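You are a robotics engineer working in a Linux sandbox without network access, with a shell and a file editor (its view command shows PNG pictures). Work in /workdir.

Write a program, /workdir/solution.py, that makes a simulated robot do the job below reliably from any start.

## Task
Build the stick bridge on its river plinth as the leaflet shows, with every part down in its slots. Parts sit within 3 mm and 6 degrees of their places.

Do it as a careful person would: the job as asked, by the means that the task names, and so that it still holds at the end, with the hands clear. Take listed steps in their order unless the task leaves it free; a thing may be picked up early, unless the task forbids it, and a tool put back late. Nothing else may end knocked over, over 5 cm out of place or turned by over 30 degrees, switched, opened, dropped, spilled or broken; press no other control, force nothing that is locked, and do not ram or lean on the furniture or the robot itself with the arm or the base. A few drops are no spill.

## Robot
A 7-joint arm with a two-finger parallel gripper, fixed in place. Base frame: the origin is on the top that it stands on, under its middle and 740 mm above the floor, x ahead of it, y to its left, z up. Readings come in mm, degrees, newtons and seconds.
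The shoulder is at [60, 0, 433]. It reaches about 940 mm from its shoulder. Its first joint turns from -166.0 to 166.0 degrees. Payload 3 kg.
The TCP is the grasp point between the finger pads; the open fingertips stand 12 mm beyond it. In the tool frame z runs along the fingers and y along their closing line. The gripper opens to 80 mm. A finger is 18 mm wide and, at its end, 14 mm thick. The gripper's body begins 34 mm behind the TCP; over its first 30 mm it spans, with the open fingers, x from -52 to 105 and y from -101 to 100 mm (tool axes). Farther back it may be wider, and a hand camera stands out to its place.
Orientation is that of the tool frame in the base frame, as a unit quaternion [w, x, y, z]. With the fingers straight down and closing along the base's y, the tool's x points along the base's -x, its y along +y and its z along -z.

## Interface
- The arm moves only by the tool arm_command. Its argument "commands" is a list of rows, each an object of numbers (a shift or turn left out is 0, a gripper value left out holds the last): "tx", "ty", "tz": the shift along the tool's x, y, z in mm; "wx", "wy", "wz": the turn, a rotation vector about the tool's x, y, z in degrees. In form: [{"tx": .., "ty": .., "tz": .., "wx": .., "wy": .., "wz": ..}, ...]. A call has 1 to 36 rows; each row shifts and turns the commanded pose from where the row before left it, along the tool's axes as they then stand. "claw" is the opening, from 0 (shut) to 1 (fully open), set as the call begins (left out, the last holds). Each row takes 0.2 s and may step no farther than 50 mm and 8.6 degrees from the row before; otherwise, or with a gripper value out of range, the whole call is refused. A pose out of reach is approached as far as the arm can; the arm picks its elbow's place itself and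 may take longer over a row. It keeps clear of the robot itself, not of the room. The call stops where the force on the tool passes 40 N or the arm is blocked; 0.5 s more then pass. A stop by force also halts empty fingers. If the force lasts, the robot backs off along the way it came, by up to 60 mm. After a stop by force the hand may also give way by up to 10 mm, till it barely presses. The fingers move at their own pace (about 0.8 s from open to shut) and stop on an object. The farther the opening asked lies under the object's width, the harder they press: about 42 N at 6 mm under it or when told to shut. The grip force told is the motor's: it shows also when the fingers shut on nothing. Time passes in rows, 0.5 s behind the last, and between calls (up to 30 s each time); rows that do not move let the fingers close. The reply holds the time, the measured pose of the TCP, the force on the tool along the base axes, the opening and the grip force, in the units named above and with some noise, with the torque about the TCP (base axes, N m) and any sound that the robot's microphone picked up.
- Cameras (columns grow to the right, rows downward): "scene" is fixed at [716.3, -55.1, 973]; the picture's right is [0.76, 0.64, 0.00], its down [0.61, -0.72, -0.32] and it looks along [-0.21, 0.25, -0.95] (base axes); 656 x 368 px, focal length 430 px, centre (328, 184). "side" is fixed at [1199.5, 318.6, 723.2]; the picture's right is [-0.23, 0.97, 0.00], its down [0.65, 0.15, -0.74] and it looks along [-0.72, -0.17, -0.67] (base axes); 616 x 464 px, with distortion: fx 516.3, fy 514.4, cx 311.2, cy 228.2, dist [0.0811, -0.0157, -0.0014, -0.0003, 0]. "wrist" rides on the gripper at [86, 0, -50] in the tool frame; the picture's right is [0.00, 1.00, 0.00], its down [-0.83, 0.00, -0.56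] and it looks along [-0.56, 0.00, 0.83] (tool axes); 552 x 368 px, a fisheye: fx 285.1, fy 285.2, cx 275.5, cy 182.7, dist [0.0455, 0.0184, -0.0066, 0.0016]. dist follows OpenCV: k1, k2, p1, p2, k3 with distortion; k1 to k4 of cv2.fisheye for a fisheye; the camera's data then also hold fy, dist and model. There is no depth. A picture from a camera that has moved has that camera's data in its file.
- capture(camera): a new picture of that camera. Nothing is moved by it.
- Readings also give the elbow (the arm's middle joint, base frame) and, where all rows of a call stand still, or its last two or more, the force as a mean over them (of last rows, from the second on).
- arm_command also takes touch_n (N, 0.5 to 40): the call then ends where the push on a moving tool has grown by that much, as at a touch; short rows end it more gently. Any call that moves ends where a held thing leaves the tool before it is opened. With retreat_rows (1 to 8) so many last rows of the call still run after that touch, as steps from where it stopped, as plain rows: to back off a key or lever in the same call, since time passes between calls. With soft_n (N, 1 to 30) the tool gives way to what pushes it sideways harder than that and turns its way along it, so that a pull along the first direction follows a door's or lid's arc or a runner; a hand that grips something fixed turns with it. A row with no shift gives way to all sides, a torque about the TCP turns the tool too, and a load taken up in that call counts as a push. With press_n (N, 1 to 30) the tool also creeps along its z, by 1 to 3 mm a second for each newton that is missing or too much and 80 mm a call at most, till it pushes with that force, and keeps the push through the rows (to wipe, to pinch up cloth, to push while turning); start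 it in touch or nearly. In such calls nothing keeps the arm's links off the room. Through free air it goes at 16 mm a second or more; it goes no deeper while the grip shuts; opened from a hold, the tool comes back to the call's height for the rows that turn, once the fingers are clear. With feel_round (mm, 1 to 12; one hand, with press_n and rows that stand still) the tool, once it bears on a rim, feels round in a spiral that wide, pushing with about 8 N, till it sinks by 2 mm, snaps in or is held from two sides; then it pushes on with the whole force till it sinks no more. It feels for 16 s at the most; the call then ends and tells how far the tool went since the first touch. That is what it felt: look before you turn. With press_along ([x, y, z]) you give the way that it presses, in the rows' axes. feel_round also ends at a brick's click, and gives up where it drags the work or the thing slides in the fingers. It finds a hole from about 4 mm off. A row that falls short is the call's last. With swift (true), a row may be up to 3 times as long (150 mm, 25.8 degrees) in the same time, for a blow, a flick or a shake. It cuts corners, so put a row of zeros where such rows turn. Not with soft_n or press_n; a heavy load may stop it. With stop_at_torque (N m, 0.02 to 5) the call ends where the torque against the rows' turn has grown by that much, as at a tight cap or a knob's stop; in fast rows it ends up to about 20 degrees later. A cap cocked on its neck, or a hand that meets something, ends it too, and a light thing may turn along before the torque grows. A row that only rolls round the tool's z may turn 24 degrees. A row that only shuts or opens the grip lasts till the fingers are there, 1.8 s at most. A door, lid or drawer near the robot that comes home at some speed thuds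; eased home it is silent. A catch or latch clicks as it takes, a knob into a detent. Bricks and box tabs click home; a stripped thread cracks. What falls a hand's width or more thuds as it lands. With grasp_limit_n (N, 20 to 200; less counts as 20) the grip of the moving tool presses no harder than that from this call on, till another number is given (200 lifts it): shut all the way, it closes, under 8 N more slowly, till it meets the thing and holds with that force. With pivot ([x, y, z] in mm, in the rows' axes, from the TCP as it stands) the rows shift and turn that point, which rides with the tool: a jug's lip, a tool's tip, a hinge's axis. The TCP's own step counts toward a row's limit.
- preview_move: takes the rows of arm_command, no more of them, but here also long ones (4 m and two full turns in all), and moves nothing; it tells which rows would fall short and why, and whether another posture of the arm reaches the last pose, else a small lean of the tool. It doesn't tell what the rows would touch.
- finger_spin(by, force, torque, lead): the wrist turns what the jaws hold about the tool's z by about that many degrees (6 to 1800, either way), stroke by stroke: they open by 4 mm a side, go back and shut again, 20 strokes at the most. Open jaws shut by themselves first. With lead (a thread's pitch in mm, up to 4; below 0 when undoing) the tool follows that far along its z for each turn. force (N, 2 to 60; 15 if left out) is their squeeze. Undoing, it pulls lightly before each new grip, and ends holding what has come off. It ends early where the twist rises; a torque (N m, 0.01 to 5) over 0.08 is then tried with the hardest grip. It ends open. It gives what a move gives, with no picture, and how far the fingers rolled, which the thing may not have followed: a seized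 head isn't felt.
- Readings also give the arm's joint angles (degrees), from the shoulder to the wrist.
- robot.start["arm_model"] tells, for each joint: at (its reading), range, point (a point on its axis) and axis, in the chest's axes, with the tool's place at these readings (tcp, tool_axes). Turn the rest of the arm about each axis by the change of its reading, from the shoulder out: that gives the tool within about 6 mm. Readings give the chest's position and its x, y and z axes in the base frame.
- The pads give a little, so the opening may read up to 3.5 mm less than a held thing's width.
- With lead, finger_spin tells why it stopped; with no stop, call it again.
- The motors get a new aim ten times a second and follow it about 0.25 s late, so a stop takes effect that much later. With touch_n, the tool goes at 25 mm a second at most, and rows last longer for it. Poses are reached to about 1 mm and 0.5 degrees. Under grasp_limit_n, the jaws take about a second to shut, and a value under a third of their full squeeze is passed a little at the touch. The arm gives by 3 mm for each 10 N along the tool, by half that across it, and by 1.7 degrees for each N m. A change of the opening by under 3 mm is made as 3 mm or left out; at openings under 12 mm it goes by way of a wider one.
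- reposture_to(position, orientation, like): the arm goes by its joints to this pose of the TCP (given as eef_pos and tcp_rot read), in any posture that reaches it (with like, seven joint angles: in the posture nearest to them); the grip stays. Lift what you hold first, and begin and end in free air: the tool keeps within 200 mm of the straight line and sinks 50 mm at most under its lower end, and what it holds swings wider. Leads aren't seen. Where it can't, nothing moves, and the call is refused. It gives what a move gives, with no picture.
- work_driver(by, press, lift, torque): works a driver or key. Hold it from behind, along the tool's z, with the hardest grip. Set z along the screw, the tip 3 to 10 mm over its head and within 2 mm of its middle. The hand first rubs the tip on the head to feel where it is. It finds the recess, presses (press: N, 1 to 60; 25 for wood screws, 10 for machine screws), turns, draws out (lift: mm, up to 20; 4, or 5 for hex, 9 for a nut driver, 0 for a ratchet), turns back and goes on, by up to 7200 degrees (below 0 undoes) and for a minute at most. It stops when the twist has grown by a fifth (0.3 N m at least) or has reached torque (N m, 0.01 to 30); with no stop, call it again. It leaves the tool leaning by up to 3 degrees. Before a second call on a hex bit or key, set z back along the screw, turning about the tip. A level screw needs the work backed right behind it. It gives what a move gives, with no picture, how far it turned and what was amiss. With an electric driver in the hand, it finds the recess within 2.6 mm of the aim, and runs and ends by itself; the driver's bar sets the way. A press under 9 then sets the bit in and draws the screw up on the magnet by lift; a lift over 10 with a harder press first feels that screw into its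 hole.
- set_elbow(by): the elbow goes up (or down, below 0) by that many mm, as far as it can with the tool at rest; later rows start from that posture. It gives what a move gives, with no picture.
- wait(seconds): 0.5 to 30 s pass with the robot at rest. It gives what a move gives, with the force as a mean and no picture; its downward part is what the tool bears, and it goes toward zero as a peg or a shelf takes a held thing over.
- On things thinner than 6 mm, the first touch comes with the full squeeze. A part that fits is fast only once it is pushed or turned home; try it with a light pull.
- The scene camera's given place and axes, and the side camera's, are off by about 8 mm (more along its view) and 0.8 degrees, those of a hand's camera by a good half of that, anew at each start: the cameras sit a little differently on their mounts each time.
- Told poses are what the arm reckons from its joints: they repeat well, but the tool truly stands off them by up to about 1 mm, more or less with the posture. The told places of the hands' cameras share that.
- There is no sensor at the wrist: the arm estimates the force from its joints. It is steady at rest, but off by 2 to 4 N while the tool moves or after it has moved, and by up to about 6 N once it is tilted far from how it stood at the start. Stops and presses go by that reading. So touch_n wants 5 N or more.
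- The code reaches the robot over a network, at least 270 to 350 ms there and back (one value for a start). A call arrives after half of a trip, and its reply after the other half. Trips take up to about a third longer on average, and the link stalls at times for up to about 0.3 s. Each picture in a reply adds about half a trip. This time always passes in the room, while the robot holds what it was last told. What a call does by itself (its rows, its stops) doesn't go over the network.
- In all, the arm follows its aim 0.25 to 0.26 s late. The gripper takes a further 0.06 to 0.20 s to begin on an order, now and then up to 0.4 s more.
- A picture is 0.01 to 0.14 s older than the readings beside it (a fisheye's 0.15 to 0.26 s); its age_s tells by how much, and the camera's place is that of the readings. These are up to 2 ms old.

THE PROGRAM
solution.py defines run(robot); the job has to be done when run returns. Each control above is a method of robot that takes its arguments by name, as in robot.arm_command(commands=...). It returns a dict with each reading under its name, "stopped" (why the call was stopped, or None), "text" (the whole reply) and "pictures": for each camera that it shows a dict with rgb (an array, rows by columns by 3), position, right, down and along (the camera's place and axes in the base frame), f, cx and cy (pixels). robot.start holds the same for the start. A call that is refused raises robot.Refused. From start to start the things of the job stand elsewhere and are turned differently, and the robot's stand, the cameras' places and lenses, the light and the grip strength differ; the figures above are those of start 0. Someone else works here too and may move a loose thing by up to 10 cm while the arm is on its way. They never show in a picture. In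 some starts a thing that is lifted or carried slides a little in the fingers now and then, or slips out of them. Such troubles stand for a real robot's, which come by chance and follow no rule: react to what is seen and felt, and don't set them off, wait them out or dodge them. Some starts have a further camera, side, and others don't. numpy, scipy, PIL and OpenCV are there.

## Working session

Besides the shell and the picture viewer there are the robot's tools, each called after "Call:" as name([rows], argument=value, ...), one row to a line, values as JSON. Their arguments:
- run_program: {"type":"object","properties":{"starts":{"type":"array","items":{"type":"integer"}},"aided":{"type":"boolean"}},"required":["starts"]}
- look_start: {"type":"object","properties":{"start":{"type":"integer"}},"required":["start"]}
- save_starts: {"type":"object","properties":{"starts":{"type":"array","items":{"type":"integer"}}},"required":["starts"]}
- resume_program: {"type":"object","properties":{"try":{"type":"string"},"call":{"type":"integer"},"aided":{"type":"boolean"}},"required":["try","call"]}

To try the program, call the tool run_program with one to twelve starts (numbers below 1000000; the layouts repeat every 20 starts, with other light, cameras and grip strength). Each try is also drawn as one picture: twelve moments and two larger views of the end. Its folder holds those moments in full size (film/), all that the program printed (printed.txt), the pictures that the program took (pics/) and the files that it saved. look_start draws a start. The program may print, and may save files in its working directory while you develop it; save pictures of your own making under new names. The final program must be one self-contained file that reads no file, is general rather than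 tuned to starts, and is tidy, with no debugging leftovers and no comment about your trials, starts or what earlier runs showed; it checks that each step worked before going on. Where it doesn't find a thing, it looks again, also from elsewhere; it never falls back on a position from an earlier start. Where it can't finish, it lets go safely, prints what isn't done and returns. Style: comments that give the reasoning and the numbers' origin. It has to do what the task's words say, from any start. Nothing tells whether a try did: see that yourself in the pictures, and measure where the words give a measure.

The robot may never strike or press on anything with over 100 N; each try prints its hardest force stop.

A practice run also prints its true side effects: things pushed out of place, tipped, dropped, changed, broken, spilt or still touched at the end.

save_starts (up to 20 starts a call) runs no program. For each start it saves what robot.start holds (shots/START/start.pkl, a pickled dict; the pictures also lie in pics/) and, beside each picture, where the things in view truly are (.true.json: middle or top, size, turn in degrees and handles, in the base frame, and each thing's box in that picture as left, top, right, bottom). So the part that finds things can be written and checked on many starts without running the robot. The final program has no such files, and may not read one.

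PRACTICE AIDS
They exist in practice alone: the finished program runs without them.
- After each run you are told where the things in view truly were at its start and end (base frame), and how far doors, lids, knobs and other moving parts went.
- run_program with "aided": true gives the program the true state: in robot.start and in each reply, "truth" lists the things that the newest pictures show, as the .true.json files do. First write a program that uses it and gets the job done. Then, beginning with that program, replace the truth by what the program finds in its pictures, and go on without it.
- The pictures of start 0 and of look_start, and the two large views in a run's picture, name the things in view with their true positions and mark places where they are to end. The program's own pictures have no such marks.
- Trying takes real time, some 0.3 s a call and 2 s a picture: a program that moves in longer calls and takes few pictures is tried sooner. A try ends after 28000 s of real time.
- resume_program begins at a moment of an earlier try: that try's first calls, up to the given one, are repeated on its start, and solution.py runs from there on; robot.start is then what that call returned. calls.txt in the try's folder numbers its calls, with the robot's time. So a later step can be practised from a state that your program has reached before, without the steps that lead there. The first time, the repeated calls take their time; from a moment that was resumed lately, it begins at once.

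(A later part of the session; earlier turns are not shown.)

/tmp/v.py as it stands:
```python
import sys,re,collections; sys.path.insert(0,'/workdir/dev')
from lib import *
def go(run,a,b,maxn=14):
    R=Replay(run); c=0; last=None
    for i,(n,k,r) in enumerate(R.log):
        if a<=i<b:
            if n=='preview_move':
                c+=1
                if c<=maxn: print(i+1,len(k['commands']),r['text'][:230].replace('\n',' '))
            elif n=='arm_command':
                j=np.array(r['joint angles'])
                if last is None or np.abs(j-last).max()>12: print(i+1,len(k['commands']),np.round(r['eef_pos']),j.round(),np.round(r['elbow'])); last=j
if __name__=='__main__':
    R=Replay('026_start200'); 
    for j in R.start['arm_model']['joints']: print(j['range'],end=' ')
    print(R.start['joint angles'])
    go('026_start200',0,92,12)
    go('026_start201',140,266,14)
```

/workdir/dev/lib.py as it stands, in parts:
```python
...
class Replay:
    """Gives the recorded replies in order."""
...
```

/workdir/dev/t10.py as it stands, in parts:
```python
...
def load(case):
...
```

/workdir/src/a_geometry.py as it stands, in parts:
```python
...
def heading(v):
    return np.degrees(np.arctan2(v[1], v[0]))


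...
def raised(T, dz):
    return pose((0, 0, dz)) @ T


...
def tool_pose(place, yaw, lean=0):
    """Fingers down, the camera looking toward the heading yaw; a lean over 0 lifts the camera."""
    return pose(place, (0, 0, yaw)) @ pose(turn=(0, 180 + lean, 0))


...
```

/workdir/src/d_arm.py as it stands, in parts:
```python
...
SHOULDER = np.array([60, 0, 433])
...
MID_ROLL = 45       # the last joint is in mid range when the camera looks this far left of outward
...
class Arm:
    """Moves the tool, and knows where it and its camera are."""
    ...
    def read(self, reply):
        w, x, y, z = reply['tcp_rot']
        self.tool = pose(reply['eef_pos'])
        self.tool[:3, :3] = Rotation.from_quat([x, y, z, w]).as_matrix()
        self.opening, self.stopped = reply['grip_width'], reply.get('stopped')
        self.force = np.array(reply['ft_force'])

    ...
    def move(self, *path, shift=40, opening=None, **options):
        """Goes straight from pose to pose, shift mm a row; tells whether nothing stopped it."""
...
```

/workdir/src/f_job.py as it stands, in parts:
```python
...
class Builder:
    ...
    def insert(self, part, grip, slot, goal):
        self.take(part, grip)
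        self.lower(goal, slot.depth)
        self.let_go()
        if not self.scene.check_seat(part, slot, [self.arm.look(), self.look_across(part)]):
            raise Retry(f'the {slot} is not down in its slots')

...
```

```bash
cd /workdir/dev && sed -i "s/for j in R.start\['arm_model'\]\['joints'\].*/print(R.start['arm_model'])/" /tmp/v.py && python3 /tmp/v.py
```

```text
{'at': [32.82, 3.19, 0.81, 134.15, -0.08, 42.74, 33.64], 'range': [[-164.0, 164.0], [-99.0, 99.0], [-164.0, 164.0], [6.0, 174.0], [-164.0, 164.0], [-33.0, 179.0], [-209.0, 119.0]], 'point': [[60.0, 0.0, 0.0], [60.0, 0.0, 0.0], [74.8, 9.5, 315.5], [143.4, 55.2, 311.0], [410.4, 233.0, 84.4], [410.4, 233.0, 84.4], [483.5, 281.8, -22.7]], 'axis': [[0.0, 0.0, 1.0], [-0.5421, 0.8403, 0.0], [0.0468, 0.0302, 0.9984], [-0.5539, 0.8326, 0.0008], [0.5638, 0.3758, -0.7355], [-0.5547, 0.832, -0.0001], [-0.0011, -0.0009, -1.0]], 'slides': [False, False, False, False, False, False, False], 'tcp': [483.4, 281.7, -122.7], 'tool_axes': [[-1.0, -0.0009, 0.0011], [-0.0009, 1.0, -0.0009], [-0.0011, -0.0009, -1.0]]}
[32.8, 3.2, 0.8, 134.2, -0.1, 42.7, 33.6]
1 1 [483. 282. 330.] [ 33.   1.   1. 133.   0.  46.  34.] [134.  49. 747.]
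2 18 [471. 245. 330.] [ 31.  -4.   3. 141. -22.  42. -86.] [108.  34. 754.]
4 23 [484. 258. 170.] [  26.   20.    4.  137.   -5.   23. -101.] [225.  89. 701.]
6 12 [484. 259. 170.] [  25.   23.   -4.  143.  -53.   -8. -142.] [242.  79. 693.]
8 21 [485. 258. 151.] [ 73.  38. -40. 121.  25.  52. -31.] [180. 217. 645.]
10 15 [484. 258. 170.] [ 96.  40. -56. 135.  50.  29.  46.] [102. 243. 647.]
13 1 every row is in reach
14 6 [652. 423. 199.] [ 69.  61. -49.  78.  47.  63.  71.] [226. 262. 537.]
16 2 every row is in reach
17 4 every row is in reach
18 5 every row is in reach
20 2 every row is in reach
21 12 [350.  61. 199.] [ 124.   16. -111.  167.   67.   39.   30.] [ 90.  94. 744.]
24 2 every row is in reach
25 4 every row is in reach
26 5 every row is in reach
27 8 every row is in reach
28 18 [511. 102. 104.] [ 137.  -43. -134.  135.  -70.   32.   15.] [ 290. -132.  623.]
36 11 [378. 195. 130.] [ 132.  -44. -118.  150.  -84.   38.  -46.] [ 281. -134.  633.]
40 9 [378. 196.  63.] [ 142.  -54. -130.  144.  -97.   38.  -40.] [ 323. -129.  577.]
45 11 [401. 173. 153.] [ 128.  -37. -116.  151.  -74.   34.   33.] [ 254. -125.  664.]
47 6 every row is in reach
48 10 [573. 162.  87.] [ 143.  -57. -130.  119.  -72.   42.   17.] [ 334. -125.  560.]
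54 11 [481. 254. 105.] [ 143.  -61. -120.  128.  -82.   50.  -54.] [ 341. -120.  549.]
64 11 [481. 254. 153.] [ 142.  -51. -117.  132.  -72.   47.   33.] [ 319. -106.  602.]
66 6 every row is in reach
67 10 [658. 247.  87.] [ 156.  -70. -126.   95.  -69.   55.   13.] [374. -68. 493.]
73 11 [562. 334.  83.] [ 157.  -75. -119.  105.  -81.   59.  -60.] [379. -56. 477.]
85 11 [563. 335. 154.] [ 156.  -64. -117.  109.  -70.   58.   28.] [364. -53. 541.]
87 7 would fall short: row 2, 3, 4 (row 2: joint 1, 2 at its end (1 is at the shoulder); short by 22.0 mm and 16.0 degrees; another posture of the arm reaches the last pose)
141 13 [236. 205.  80.] [   1.   39.   48.  164.   59.  -22. -150.] [302.  66. 643.]
147 14 [433. 235.  98.] [   4.   42.   38.  130.  102.  -23. -118.] [313.  71. 626.]
154 12 [433. 236.  63.] [  12.   44.   31.  131.   88.  -18. -101.] [316.  95. 613.]
157 3 [435. 236. 106.] [   1.   43.   42.  128.  106.  -25. -123.] [318.  59. 624.]
159 12 [431. 235. 139.] [   2.   42.   38.  117.  139.  -33. -209.] [318.  60. 624.]
163 6 would fall short: row 1, 2, 3, 4, 5, 6 (row 1: joint 6, 7 at its end (1 is at the shoulder); short by 272.0 mm and 33.0 degrees; another posture of the arm reaches the last pose)
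164 3 would fall short: row 1, 2, 3 (row 1: joint 6, 7 at its end (1 is at the shoulder); short by 272.0 mm and 33.0 degrees; another posture of the arm reaches the last pose)
165 8 would fall short: row 1, 2, 3, 4, 5, 6, 7, 8 (row 1: joint 5, 6 at its end (1 is at the shoulder); short by 38.0 mm and 19.0 degrees; another posture of the arm reaches the last pose)
166 5 would fall short: row 1, 2, 3, 4, 5 (row 1: joint 5, 6 at its end (1 is at the shoulder); short by 38.0 mm and 19.0 degrees; another posture of the arm reaches the last pose)
167 6 would fall short: row 1, 2, 3, 4, 5, 6 (row 1: joint 6, 7 at its end (1 is at the shoulder); short by 336.0 mm and 33.0 degrees; another posture of the arm reaches the last pose)
168 3 would fall short: row 1, 2, 3 (row 1: joint 6, 7 at its end (1 is at the shoulder); short by 336.0 mm and 33.0 degrees; another posture of the arm reaches the last pose)
169 8 would fall short: row 1, 2, 3, 4, 5, 6, 7, 8 (row 1: joint 5, 6, 7 at its end (1 is at the shoulder); short by 59.0 mm and 24.0 degrees; another posture of the arm reaches the last pose)
170 5 would fall short: row 1, 2, 3, 4, 5 (row 1: joint 5, 6, 7 at its end (1 is at the shoulder); short by 59.0 mm and 24.0 degrees; another posture of the arm reaches the last pose)
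171 6 would fall short: row 1, 2, 3, 4, 5, 6 (row 1: joint 6, 7 at its end (1 is at the shoulder); short by 279.0 mm and 33.0 degrees; another posture of the arm reaches the last pose)
172 3 would fall short: row 1, 2, 3 (row 1: joint 6, 7 at its end (1 is at the shoulder); short by 279.0 mm and 33.0 degrees; another posture of the arm reaches the last pose)
173 8 would fall short: row 1, 2, 3, 4, 5, 6, 7, 8 (row 1: joint 5, 6 at its end (1 is at the shoulder); short by 38.0 mm and 19.0 degrees; another posture of the arm reaches the last pose)
174 5 would fall short: row 1, 2, 3, 4, 5 (row 1: joint 5, 6 at its end (1 is at the shoulder); short by 38.0 mm and 19.0 degrees; another posture of the arm reaches the last pose)
175 6 would fall short: row 1, 2, 3, 4, 5 (row 1: joint 6, 7 at its end (1 is at the shoulder); short by 273.0 mm and 34.0 degrees; another posture of the arm reaches the last pose)
176 3 would fall short: row 1, 2, 3 (row 1: joint 6, 7 at its end (1 is at the shoulder); short by 273.0 mm and 34.0 degrees; another posture of the arm reaches the last pose)
244 10 [636. 418. 149.] [  19.   65.   32.   63.  138.  -31. -167.] [343. 147. 503.]
250 12 [455. 213. 169.] [ 68.  41. -23. 115. 151. -32. -60.] [191. 232. 622.]
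259 25 [481. 238. 186.] [  -1.   38.   36.  110.  154.  -33. -208.] [308.  45. 641.]
```

```bash
cd /workdir && cat src/a_geometry.py src/b_vision.py src/c_search.py src/d_arm.py > solution.py && cat >> solution.py <<'E'
def run(robot):
    np.set_printoptions(suppress=True)
    def show(n, r): print(n, r['t'], np.round(r['eef_pos']), np.round(r['joint angles']), np.round(r['elbow']), r['stopped'], r['text'][:200].replace('\n', ' ') if n[0] in 'ER' else '')
    show('start', robot.start)
    r = robot.set_elbow(by=300); show('ELBOW', r)
    r = robot.set_elbow(by=300); show('elbow', r)
    arm = Arm.__new__(Arm); arm.robot = robot; arm.read(r)
    arm.move(raised(arm.tool, 400 - arm.tool[2, 3]))
    r = robot.wait(seconds=0.5); show('up', r)
    r = robot.set_elbow(by=300); show('elbow', r)
    out = heading(arm.tool[:3, 3] - SHOULDER)
    T = tool_pose(arm.tool[:3, 3], out + MID_ROLL)
    x, y, z, w = Rotation.from_matrix(T[:3, :3]).as_quat()
    r = robot.reposture_to(position=T[:3, 3].tolist(), orientation=[w, x, y, z], like=[out, 0, 0, 120, 0, 60, -45]); show('REPOSTURE', r)
    arm.read(r)
    for roll in (135, -135, 135, 0):
        arm.move(tool_pose((*arm.tool[:2, 3], 170), out + MID_ROLL + roll))
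        r = robot.wait(seconds=0.5); show('roll', r)
    r = robot.set_elbow(by=300); show('elbow', r)
E
grep -n -E "^ *(85|86|87|159|160|161|162)\b" runs/026_start200/calls.txt | cut -c1-100 | head -4; sed -n 1,5p runs/026_start201/calls.txt | cut -c1-100; grep -c . runs/026_start201/calls.txt; python3 - <<'E'
import pickle
for run,n in (('200',85),('201',159)):
    s,log,_=pickle.load(open(f'/workdir/runs/026_start{run}/log.pkl','rb')); print(log[n-1][2]['t'])
E
```

```text
85:85 141.8 s arm_command
86:86 142.1 s capture
87:87 143.1 s preview_move
159:159 168.8 s preview_move
1 0.9 s arm_command
2 5.9 s arm_command
3 6.2 s capture
4 12.5 s arm_command
5 12.8 s capture
365
141.8
265.8
```

Call:
resume_program(try="026_start200", call=85)

```text
start 200: the program ran to its end; ended at 188 s after 15 calls; force stops 0; side effects: none; picture: runs/027_start200/film.png
truly, at the start (base frame, mm): bridge pier middle [489.0, 77.0, 39.0], turned 135.0 degrees; bridge pier middle [573.0, 162.0, 39.0], turned 135.0 degrees; bridge pier middle [658.0, 247.0, 39.0], turned 135.0 degrees; road deck middle [718.0, 325.0, 31.0], turned 135.0 degrees; road deck middle [617.0, 427.0, 31.0], turned 135.0 degrees; side truss middle [358.0, 74.0, 57.0], turned 135.0 degrees; side truss middle [312.0, 28.0, 57.0], turned 135.0 degrees; cross tie middle [766.0, 383.0, 26.0], turned 45.0 degrees; cross tie middle [674.0, 475.0, 26.0], turned 45.0 degrees; cross tie middle [755.0, 464.0, 26.0], turned 45.0 degrees; river plinth middle [481.0, 254.0, 25.0], turned 45.0 degrees; red craft board middle [513.0, 222.0, 18.0], turned 45.0 degrees; stick bridge leaflet middle [253.0, 444.0, 133.0], turned 42.0 degrees
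truly, at the end (base frame, mm): bridge pier middle [402.0, 173.0, 43.0], turned -135.0 degrees; bridge pier middle [482.0, 254.0, 43.0], turned -135.0 degrees; bridge pier middle [563.0, 335.0, 43.0], turned -135.0 degrees; road deck middle [718.0, 325.0, 31.0], turned 135.0 degrees; road deck middle [617.0, 427.0, 31.0], turned 135.0 degrees; side truss middle [358.0, 74.0, 57.0], turned 135.0 degrees; side truss middle [312.0, 28.0, 57.0], turned 135.0 degrees; cross tie middle [766.0, 383.0, 26.0], turned 45.0 degrees; cross tie middle [674.0, 475.0, 26.0], turned 45.0 degrees; cross tie middle [755.0, 464.0, 26.0], turned 45.0 degrees; river plinth middle [482.0, 254.0, 25.0], turned 45.0 degrees; red craft board middle [513.0, 222.0, 18.0], turned 45.0 degrees; stick bridge leaflet middle [253.0, 444.0, 133.0], turned 42.0 degrees
start 141.8 [563. 335. 154.] [ 156.  -64. -117.  109.  -70.   58.   28.] [364. -53. 541.] None 
ELBOW 143.1 [563. 335. 154.] [ 163.  -54. -126.  110.  -59.   49.   24.] [351. -20. 579.] None t: 143.1 eef_pos: [562.8, 334.6, 153.7] tcp_rot: [0.001, -0.382, 0.924, 0.002] ft_force: [-2.2, 0.0, -0.1] torque: [-0.19, -0.37, -0.45] grip_width: 79.8 finger_force: 0.1 joint angles: [162.8, -54.0,
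elbow 144.3 [563. 334. 154.] [ 163.  -54. -126.  110.  -59.   49.   24.] [351. -21. 579.] None 
up 147.8 [564. 334. 400.] [146. -40. -99. 106. -42.  72.  15.] [282. -50. 668.] None 
elbow 149.5 [564. 334. 400.] [ 159.  -21. -120.  108.  -20.   63.    2.] [226.  13. 714.] None 
REPOSTURE 154.1 [564. 334. 401.] [ 34.  11.  -1. 109.   0.  60. -45.] [178.  79. 727.] None t: 154.1 eef_pos: [563.7, 333.6, 400.7] tcp_rot: [0.0, -0.631, 0.776, 0.0] ft_force: [-0.1, 1.7, 2.5] torque: [-0.34, -0.06, -0.36] grip_width: 79.8 finger_force: 0.0 joint angles: [34.3, 11.2, -0.8, 
roll 162.9 [564. 334. 170.] [  16.   34.   17.  114.  -17.   34. -169.] [286.  91. 651.] None 
roll 171.8 [564. 334. 170.] [ 68.  39. -35. 113.  35.  38.  68.] [199. 216. 635.] None 
roll 180.6 [564. 334. 170.] [  16.   34.   17.  114.  -17.   34. -169.] [285.  91. 651.] None 
roll 186.2 [564. 334. 170.] [ 43.  33.  -9. 115.   9.  33. -50.] [245. 153. 654.] None 
elbow 187.4 [564. 334. 170.] [ 43.  33.  -9. 115.   9.  33. -50.] [245. 153. 654.] None
```

Call:
resume_program(try="026_start201", call=159)

```text
start 201: the program ran to its end; ended at 309 s after 15 calls; force stops 0; side effects: none; picture: runs/028_start201/film.png
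truly, at the start (base frame, mm): bridge pier middle [466.0, 453.0, 39.0], turned -45.0 degrees; bridge pier middle [381.0, 368.0, 39.0], turned -45.0 degrees; bridge pier middle [296.0, 283.0, 39.0], turned -45.0 degrees; road deck middle [236.0, 205.0, 31.0], turned -45.0 degrees; road deck middle [338.0, 103.0, 31.0], turned -45.0 degrees; side truss middle [597.0, 457.0, 57.0], turned -45.0 degrees; side truss middle [643.0, 503.0, 57.0], turned -45.0 degrees; cross tie middle [189.0, 148.0, 26.0], turned -135.0 degrees; cross tie middle [281.0, 56.0, 26.0], turned -135.0 degrees; cross tie middle [199.0, 66.0, 26.0], turned -135.0 degrees; river plinth middle [473.0, 276.0, 25.0], turned -135.0 degrees; red craft board middle [441.0, 308.0, 18.0], turned -135.0 degrees; stick bridge leaflet middle [761.0, 169.0, 133.0], turned -132.0 degrees
truly, at the end (base frame, mm): bridge pier middle [554.0, 357.0, 43.0], turned 45.0 degrees; bridge pier middle [474.0, 276.0, 43.0], turned 45.0 degrees; bridge pier middle [393.0, 195.0, 43.0], turned 45.0 degrees; road deck middle [432.0, 235.0, 57.0], turned -135.0 degrees; road deck middle [514.0, 317.0, 57.0], turned 45.0 degrees; side truss middle [597.0, 457.0, 57.0], turned -45.0 degrees; side truss middle [643.0, 503.0, 57.0], turned -45.0 degrees; cross tie middle [189.0, 148.0, 26.0], turned -135.0 degrees; cross tie middle [281.0, 56.0, 26.0], turned -135.0 degrees; cross tie middle [199.0, 66.0, 26.0], turned -135.0 degrees; river plinth middle [473.0, 276.0, 25.0], turned -135.0 degrees; red craft board middle [441.0, 308.0, 18.0], turned -135.0 degrees; stick bridge leaflet middle [761.0, 169.0, 133.0], turned -132.0 degrees
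start 265.8 [431. 235. 140.] [   2.   42.   38.  117.  139.  -33. -209.] [318.  60. 624.] None 
ELBOW 267.0 [431. 235. 140.] [   2.   42.   38.  117.  139.  -33. -209.] [318.  60. 624.] None t: 267.0 eef_pos: [431.1, 235.3, 139.5] tcp_rot: [-0.026, 0.749, -0.662, -0.026] ft_force: [0.5, 0.6, -0.4] torque: [0.18, 0.03, 0.06] grip_width: 79.6 finger_force: 0.0 joint angles: [2.0, 42.1, 38.4
elbow 268.3 [431. 235. 140.] [   2.   42.   38.  117.  139.  -33. -209.] [318.  60. 624.] None 
up 270.8 [430. 235. 151.] [   1.   40.   40.  118.  139.  -33. -209.] [311.  57. 633.] None 
elbow 272.0 [430. 235. 151.] [   1.   40.   40.  118.  139.  -33. -209.] [311.  57. 633.] None 
REPOSTURE 277.9 [430. 235. 151.] [ -8.  23.  33. 146. -39.  20. -17.] [250.  19. 698.] None t: 277.9 eef_pos: [430.0, 234.9, 150.6] tcp_rot: [0.0, -0.625, 0.781, 0.001] ft_force: [-0.8, -1.5, 0.6] torque: [0.28, -0.29, 0.16] grip_width: 79.6 finger_force: 0.2 joint angles: [-8.1, 22.6, 33.4,
roll 283.6 [429. 235. 170.] [ -36.   32.   59.  144.  -59.   32. -139.] [267. -62. 677.] None 
roll 292.6 [430. 235. 169.] [ 18.  15.  13. 148. -10.  18.  98.] [205.  66. 718.] None 
roll 301.4 [430. 236. 170.] [ -35.   32.   59.  144.  -59.   32. -139.] [267. -59. 679.] None 
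roll 307.2 [429. 234. 169.] [-11.  19.  38. 147. -34.  21. -21.] [232.  17. 710.] None 
elbow 308.6 [430. 235. 170.] [ -1.  17.  29. 148. -24.  19. -27.] [221.  37. 715.] None
```

```bash
cd /workdir; f() { grep -v -E "registered|  hunt|candidate|refreshed|level|inspected" runs/026_start$1/debug.txt | awk -F'[][]' -v a=$2 -v b=$3 '$2>=a && $2<=b' | cut -c1-135; echo; }; f 202 0 26 | head -12;  f 202 26 480 | grep -E "HUNT|TAKE|RETRY" | awk 'NR<4 || NR>24' | head -30; f 207 178 250; f 208 130 215; f 211 135 185
```

```text
[11] calibrated [ 3.33 -1.9  -4.1  -0.52  0.16 -0.02 -4.92  0.22  0.47 -0.   -0.    0.13] 0.90 (481, 254, 19) 45.23

[28] TAKE pier at (489, 78, 19) [ 33.   0.  40.   0. 180.   0.] [0. 0. 0.]
[50] TAKE pier at (574, 163, 19) [  0.    0.   23.5   0.  180.    0. ] [0. 0. 0.]
[71] TAKE pier at (658, 248, 19) [  0.    0.   23.5   0.  180.    0. ] [0. 0. 0.]
[431] RETRY moved: tie at (607, 138, 25)
[444] HUNT tie [  71.31 -143.62    5.34  -88.24  -10.08   10.16] 0.81
[459] TAKE tie at (633, 204, 25) [-33.    -8.5   -3.2  -69.28 -69.28 -69.28] [-0.  0.  0.]
[178]   pushed to [0.18 0.07 0.2  0.17 0.03 0.14] [-0.7  1.1  3.7]
[179]   in hand tie [ 0.14  0.03 -0.08  0.28  0.03  0.09] 0.87
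[179]   seat [-0.04 -0.14 -0.4 ] [ 0.36  0.23 -0.11]
[184]   placed tie at (0, 0, 88) of the plinth [ 0.15  0.48  0.26  1.78 -0.33 -0.39] 0.69 0.86
[185] TAKE tie at (189, 146, 18) [  10.     -0.     17.55 -179.32    0.     15.69] [ -5.21   0.   -29.54]
[187]   close look [-1.33  0.89  0.25 -0.01  0.17  0.03] 0.83
[190]   gripped 11.20 [ 0.22 -0.18 -0.39 -0.03  0.26  0.16]
[191] SHORT [ 2.7  -0.37 16.58 -0.11  0.01  0.01]
[192] SHORT [ 3.5  -0.35 15.65  0.1  -0.13 -0.01]
[193] SHORT [ 2.66 -0.09 15.68 -0.1   0.13  0.01]
[193] RETRY the arm doesn't get to (521, 309, 146)
[194] SHORT [ 2.62 -0.77 14.89 -0.01 -0.   -0.11]
[195] SHORT [ 2.6  -0.14 14.99  0.01  0.    0.11]
[196] SHORT [ 3.56 -0.81 14.92 -0.    0.   -0.  ]
[197]      ! arm_command stopped in row 27: the force on the tool changed by as much   [0.9, 1.0, -0.7]
[213] TAKE tie at (188, 145, 39) [  10.      0.     17.69   -0.   -160.     -0.  ] [0. 0. 0.]
[215]   close look [-10.26   0.07  -0.05   0.     0.01   0.52] 0.39
[215] RETRY moved: tie at (188, 145, 39)
[225] HUNT tie [ 291.57 -107.94   -0.41    1.51   -0.82  -60.18] 0.80
[239] TAKE tie at (192, 144, 18) [-10.     0.    17.55   0.   170.     0.  ] [0. 0. 0.]
[241]   close look [ 0.22 -0.37  0.05 -0.04 -0.01  0.26] 0.89
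[244]   gripped 11.00 [-0.2   0.1  -0.15 -0.06 -0.1  -0.3 ]
[245] SHORT [ 2.03 -0.92 12.79  0.    0.    0.  ]
[246] SHORT [ 2.93 -1.07 11.61  0.    0.    0.  ]
[247] SHORT [ 2.45 -1.08  9.65  0.1  -0.13 -0.01]
[247] RETRY the arm doesn't get to (521, 309, 146)
[248] SHORT [ 1.62 -0.22 10.06 -0.1   0.13  0.01]
[249] SHORT [ 2.31 -0.95  9.28  0.    0.    0.  ]

[169] TAKE pier at (359, 416, 61) [ 33.     6.35  20.    89.   -15.69 -15.69] [-0.  0. -0.]
[174]   close look [-0.08  0.55 -0.55 -0.74 -0.01  0.07] 0.79
[174] RETRY moved: deck at (234, 206, 26)
[187] HUNT deck [ 218.39 -116.64    8.17   -0.2    -2.15   90.29] 0.67
[201] TAKE pier at (359, 416, 61) [  33.      0.     39.64   -0.   -140.     -0.  ] [ 0. -0.  0.]
[204]   close look [-0.19  0.39 -0.72 -0.45 -0.06 -0.13] 0.85
[208]   gripped 21.80 [-0.78  0.46  0.32  0.51 -0.33  0.08]
[212]   in hand pier [-0.08 -0.27 -0.47 -0.35  0.3   0.01] 0.89
[214]   pushed to [ 0.54 -0.26 -0.07 -0.04  0.23  0.08] [-1.1  0.8  3. ]
[215]   in hand pier [ 0.26 -0.01 -0.22 -0.14 -0.38 -0.1 ] 0.91
[215]   seat [0.38 0.15 0.13] [0.54 0.22 0.41]

[136] SLIDE truss [ 1.57  0.2  -1.18 -0.56  2.38  0.31] 0.66
[138]   in hand truss [ 0.12  0.04  0.75  0.01  1.05 -0.04] 0.65
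[142]      ! arm_command stopped in row 10: the force on the tool changed by as much   [0.6, -3.0, 1.7]
[142]   pushed to [-0.14 -0.07 -5.14 -0.02 -0.01 -0.18] [ 0.6 -3.   1.7]
[143]   in hand truss [ 0.1   0.02  0.08 -0.05  0.21  0.  ] 0.64
[143]   seat [-0.96 -0.17  4.65] [0.34 0.   5.13]
[148] UNSEATED truss at (0, 33, 34) of the plinth [-4.44  0.46  6.5   0.08  1.51 -0.11] 9.87 0.61
[148] RETRY the truss at (0, 33, 34) of the plinth is not down in its slots
[162] TAKE truss at (277, 427, 60) [  28.5   -0.    60.5 -180.     0.     0. ] [0. 0. 0.]
[164]   close look [ 0.66  0.86  0.17  0.18 -0.02 -0.27] 0.58
[167]   gripped 5.50 [-0.11  0.44 -0.75  0.24 -0.12  0.14]
[171]   in hand truss [ 0.06  0.03 -0.39  0.28 -0.31  0.71] 0.60
[176]   pushed to [-0.5   0.04 -0.65  0.27 -0.17 -0.27] [-1.2 -2.9  3.9]
[177]   in hand truss [ 0.16 -0.09 -0.14 -0.27  0.24  0.16] 0.64
[177]   seat [-0.1   0.19  0.48] [0.6  0.34 0.96]
[182]   placed truss at (0, 33, 34) of the plinth [-0.85  0.09  0.26 -0.12 -0.03 -0.04] 0.33 0.57
[183] TAKE truss at (348, 141, 26) [  28.5   -0.    60.5 -180.     0.     0. ] [0. 0. 0.]
[185]   close look [-2.99  0.4   0.32  0.02  0.09 -0.18] 0.58
```

```bash
cd /workdir; f() { grep -v -E "registered|  hunt|refreshed|level|inspected" runs/026_start$1/debug.txt | awk -F'[][]' -v a=$2 -v b=$3 '$2>=a && $2<=b' | cut -c1-135; echo; }; f 202 0 40 | head -3;  grep -c HUNT runs/026_start202/debug.txt; f 202 200 470 | grep -v -E "in hand|seat|pushed|HUNT.* 0\.[0-3].$" | head -40; f 208 50 170 | grep -v -E "in hand|pushed"; cd dev; python3 - <<'E'
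import sys; sys.path.insert(0,'/tmp')
from v import *
go('026_start207',183,200)
R=Replay('026_start207'); print(R.log[190][2]['text'][:80], '|', R.log[190][2]['text'].split('\n')[-1][-300:])
print([l for l in R.log[190][2]['text'].split('\n') if 'reach' in l])
E
```

```text
[11] calibrated [ 3.33 -1.9  -4.1  -0.52  0.16 -0.02 -4.92  0.22  0.47 -0.   -0.    0.13] 0.90 (481, 254, 19) 45.23
[27]   candidate tie 0.97 [342.41 -45.61  -0.16  -0.03  -0.08  90.3 ] 0.69 1.00
[27]   candidate tie 0.97 [292.42  19.49   0.02  -0.23   0.    89.71] 0.78 1.00
17
[204]   placed tie at (0, 0, 88) of the plinth [-0.43 -0.62  0.02 -0.81  0.16 -0.05] 0.23 0.89
[205] TAKE tie at (765, 384, 20) [  10.      0.     17.69   -0.   -160.     -0.  ] [  5.13   0.   -14.1 ]
[207]   close look [-0.52  0.91 -0.21  0.1   0.04 -0.18] 0.94
[210]   gripped 11.10 [ 0.06 -0.01 -0.15 -0.36  0.25 -0.08]
[225]   placed tie at (-57, 0, 88) of the plinth [-0.44 -0.53  0.18 -1.17  0.1  -0.31] 0.37 0.88
[225]   relay goals 288 576
[227] TAKE tie at (755, 465, 19) [  33.      0.     17.39   -0.   -150.     -0.  ] [ 22.5   -0.   -38.97]
[229]   close look [-0.6   0.63  0.2   0.03  0.   -0.32] 0.64
[232]   gripped 11.20 [-0.29 -0.55 -0.01 -0.12 -0.35  0.05]
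[232] RELAY [  33.      0.     17.39   -0.   -150.     -0.  ] [ 118.08 -123.89   36.57   18.14   10.47   59.37]
[252] HUNT tie [ 119.28 -132.39    5.21   65.09  -73.65  -74.93] 0.82
[252]   relay goals 288 576
[254] TAKE tie at (659, 245, 25) [ 33.     8.5   -3.2   69.28 -69.28  69.28] [-0.  0. -0.]
[256]   close look [-0.14  0.34  0.19  0.08  0.06 -0.04] 0.91
[259]   gripped 21.20 [-0.04 -0.35 -0.84 -0.47  0.12 -0.17]
[259] RELAY [ 33.     8.5   -3.2   69.28 -69.28  69.28] [   0.   -172.23   36.58   -0.    -31.25 -177.27]
[281] HUNT tie [  -4.48 -173.16    5.8    14.5   118.48  121.31] 0.84
[281]   relay goals 288 576
[283] TAKE tie at (601, 129, 25) [ 33.     8.5   -3.2   69.28 -69.28  69.28] [-0.  0. -0.]
[286]   close look [-0.31 -0.29  0.37  0.04 -0.17  0.05] 0.86
[289]   gripped 21.20 [ 0.12 -0.21  0.22 -0.19  0.3  -0.11]
[289] RELAY [ 33.     8.5   -3.2   69.28 -69.28  69.28] [   0.   -172.23   36.58   -0.    -31.25 -177.27]
[308] HUNT tie [  -9.09 -169.63    5.46   13.94  119.97  120.71] 0.83
[308]   relay goals 288 576
[310] TAKE tie at (595, 128, 25) [ 33.     8.5   -3.2   69.28 -69.28  69.28] [-0.  0. -0.]
[313]   close look [-0.6   0.29  0.56  0.05  0.2  -0.07] 0.89
[316]   gripped 21.20 [ 0.43  0.14  0.23  0.29  0.05 -0.07]
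[316] RELAY [ 33.     8.5   -3.2   69.28 -69.28  69.28] [   0.   -172.23   36.58   -0.    -31.25 -177.27]
[338] HUNT tie [ -10.37 -172.96    5.5    16.05  117.01  120.47] 0.87
[338]   relay goals 288 576
[340] TAKE tie at (596, 125, 25) [ 33.     8.5   -3.2   69.28 -69.28  69.28] [-0.  0. -0.]
[343]   close look [-0.2   0.14  0.14  0.03  0.24 -0.03] 0.84
[347]   gripped 21.20 [-0.38 -0.9  -0.65 -0.1   0.06  0.04]
[347] RELAY [ 33.     8.5   -3.2   69.28 -69.28  69.28] [   0.   -172.23   36.58   -0.    -31.25 -177.27]
[369] HUNT tie [  -9.78 -168.74    5.57  -88.87   11.61  -11.74] 0.86
[369]   relay goals 288 576
[371] TAKE tie at (594, 128, 25) [-33.    -8.5   -3.2  -69.28 -69.28 -69.28] [-0.  0.  0.]
[374]   close look [ 0.12 -0.03  0.06 -0.07 -0.05 -0.06] 0.91
[378]   gripped 21.20 [-0.18  0.01 -0.29  0.04 -0.1   0.49]
[378] RELAY [-33.    -8.5   -3.2  -69.28 -69.28 -69.28] [   0.   -172.23   36.58  -20.      0.      0.  ]
[52]   gripped 21.40 [-0.05  0.12  0.07 -0.31  0.28  0.19]
[53]      ! arm_command stopped in row 2: the held thing left the tool; the commande  [-0.6, 0.7, -0.6]
[53] RETRY the pier at (381, 369, 82) slipped out of the fingers
[66] HUNT pier [  -2.31 -122.81    9.89    2.44  125.97  126.08] 0.86
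[80] TAKE pier at (296, 284, 18) [   0.     0.    23.5 -180.     0.     0. ] [0. 0. 0.]
[82]   close look [-0.33  0.57  0.52 -0.02  0.06 -0.18] 0.86
[85]   gripped 21.40 [ 0.   -0.09  0.11 -0.34  0.19  0.18]
[95]   seat [-0.23  0.31 -0.07] [0.13 0.75 0.23]
[100]   placed pier at (0, 0, 4) of the plinth [-0.48  0.45 -0.08  0.12  0.24  0.2 ] 0.12 0.84
[100]   relay goals 350 576
[108] TAKE pier at (388, 365, 29) [  33.      6.89   20.    -29.58 -110.4   110.4 ] [ 0. -0.  0.]
[110]   close look [ 0.21  0.09 -0.19 -0.03 -0.19  0.04] 0.87
[115]   gripped 39.40 [-0.5  -0.5   0.16 -0.22 -0.14 -0.23]
[115] RELAY [  33.      6.89   20.    -29.58 -110.4   110.4 ] [ -17.39 -180.01   41.56 -110.31  -29.59 -110.5 ]
[123]      ! arm_command stopped in row 6: the force on the tool changed by as much a  [-1.3, -1.9, 1.3]
[127]   relay goals 350 576
[169] TAKE pier at (359, 416, 61) [ 33.     6.35  20.    89.   -15.69 -15.69] [-0.  0. -0.]

185 7 every row is in reach
186 21 [195. 140.  81.] [ 118.   36.  -46.  168.  111.   37. -202.] [  2. 232. 656.]
191 3 [196. 141. 127.] [ 123.   16.  -56.  174.   94.   23. -192.] [ 46. 150. 723.]
192 1 [197. 141. 128.] [ 109.   12.  -45.  174.   92.   18. -192.] [ 74. 136. 730.]
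197 36 [198. 142.  56.] [ 104.   38.  -34.  163.  115.   34. -208.] [ 45. 251. 641.]
199 3 [197. 143. 102.] [ 107.   23.  -40.  169.  103.   26. -201.] [ 58. 190. 698.]
200 3 [198. 144. 129.] [ 103.   10.  -40.  174.   91.   16. -192.] [ 83. 129. 732.]
t: 302.8
eef_pos: [196.0, 141.3, 127.1]
tcp_rot: [-0.01, 0.988, -0.131, -0.086]
 | chest axes: [[1.0, -0.0001, 0.0], [0.0001, 1.0, 0.0], [0.0, 0.0, 1.0]]
['out of reach, approached as far as the arm can: row 3 (row 3: joint 4 at its end (1 is at the shoulder); short by 16.0 mm and 0.0 degrees)']
```

```bash
cd /workdir; grep -E "RELAY|HUNT|TAKE|placed" runs/026_start202/debug.txt | awk -F'[][]' '$2>=378' | grep -v TAKE | cut -c1-135; python3 - <<'E'
import sys; sys.path.insert(0,'/tmp')
from v import *
go('026_start202',218,228)
E
```

```text
[378] RELAY [-33.    -8.5   -3.2  -69.28 -69.28 -69.28] [   0.   -172.23   36.58  -20.      0.      0.  ]
[398] HUNT tie [  -5.43 -164.21    5.44   24.5   113.19  114.4 ] 0.85
[405] RELAY [-33.     8.5   -3.2   69.28 -69.28  69.28] [   0.   -172.23   36.58   -0.    -31.25 -177.27]
[427] HUNT tie [   5.99 -171.38    5.87   14.69 -118.23 -121.14] 0.82
[444] HUNT tie [  71.31 -143.62    5.34  -88.24  -10.08   10.16] 0.81
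[465] RELAY [-33.    -8.5   -3.2  -69.28 -69.28 -69.28] [   0.   -172.23   36.58  -20.      0.      0.  ]
[485] HUNT tie [  -5.62 -173.44    5.5     5.27  122.87  126.74] 0.81
[492] RELAY [ 33.     8.5   -3.2   69.28 -69.28  69.28] [   0.   -172.23   36.58   -0.    -31.25 -177.27]
[515] HUNT tie [  -7.99 -173.97    5.71    5.05  124.76  124.69] 0.80
[523] RELAY [ 33.     8.5   -3.2   69.28 -69.28  69.28] [   0.   -172.23   36.58   -0.    -31.25 -177.27]
[545] HUNT tie [  -6.07 -170.48    5.56  -88.76    6.89   -6.93] 0.82
[553] RELAY [-33.    -8.5   -3.2  -69.28 -69.28 -69.28] [   0.   -172.23   36.58  -20.      0.      0.  ]
[575] HUNT tie [  -8.58 -174.21    5.46    3.92  124.33  126.4 ] 0.83
[582] RELAY [ 33.     8.5   -3.2   69.28 -69.28  69.28] [   0.   -172.23   36.58   -0.    -31.25 -177.27]
[604] HUNT tie [ -10.07 -170.69    5.42   13.14  119.93  121.55] 0.82
[613] RELAY [ 33.     8.5   -3.2   69.28 -69.28  69.28] [   0.   -172.23   36.58   -0.    -31.25 -177.27]
[635] HUNT tie [  -8.42 -165.15    5.36  -86.82   19.46  -20.17] 0.87
[643] RELAY [-33.    -8.5   -3.2  -69.28 -69.28 -69.28] [   0.   -172.23   36.58  -20.      0.      0.  ]
[663] HUNT tie [  -6.86 -170.33    5.74   21.26  115.78  116.42] 0.85
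[671] RELAY [ 33.     8.5   -3.2   69.28 -69.28  69.28] [   0.   -172.23   36.58   -0.    -31.25 -177.27]
[693] HUNT tie [   2.13 -150.82   12.66   16.6   179.09    1.07] 0.75
[700] RELAY [-33.    5.5  -6.2  -0.   -0.  -90. ] [   0.   -176.11   44.61 -110.      0.      0.  ]
[722] HUNT tie [   0.04 -186.99   -0.05    0.2     0.9  -179.97] 0.69
[746]   placed tie at (57, 0, 88) of the plinth [ 0.17  0.24 -0.03  1.36 -0.5  -0.12] 0.50 0.87
219 10 [434. 220. 125.] [ 102.   45.  -50.  144.   56.   16. -131.] [ 70. 268. 619.]
224 14 [441. 213. 224.] [117.  44. -81. 144.  64.  50. -59.] [ 31. 241. 652.]
226 8 every row is in reach
227 6 every row is in reach
228 21 [732. 489.  83.] [  61.   85.  -42.   54.   32.   29. -145.] [264. 252. 397.]
```

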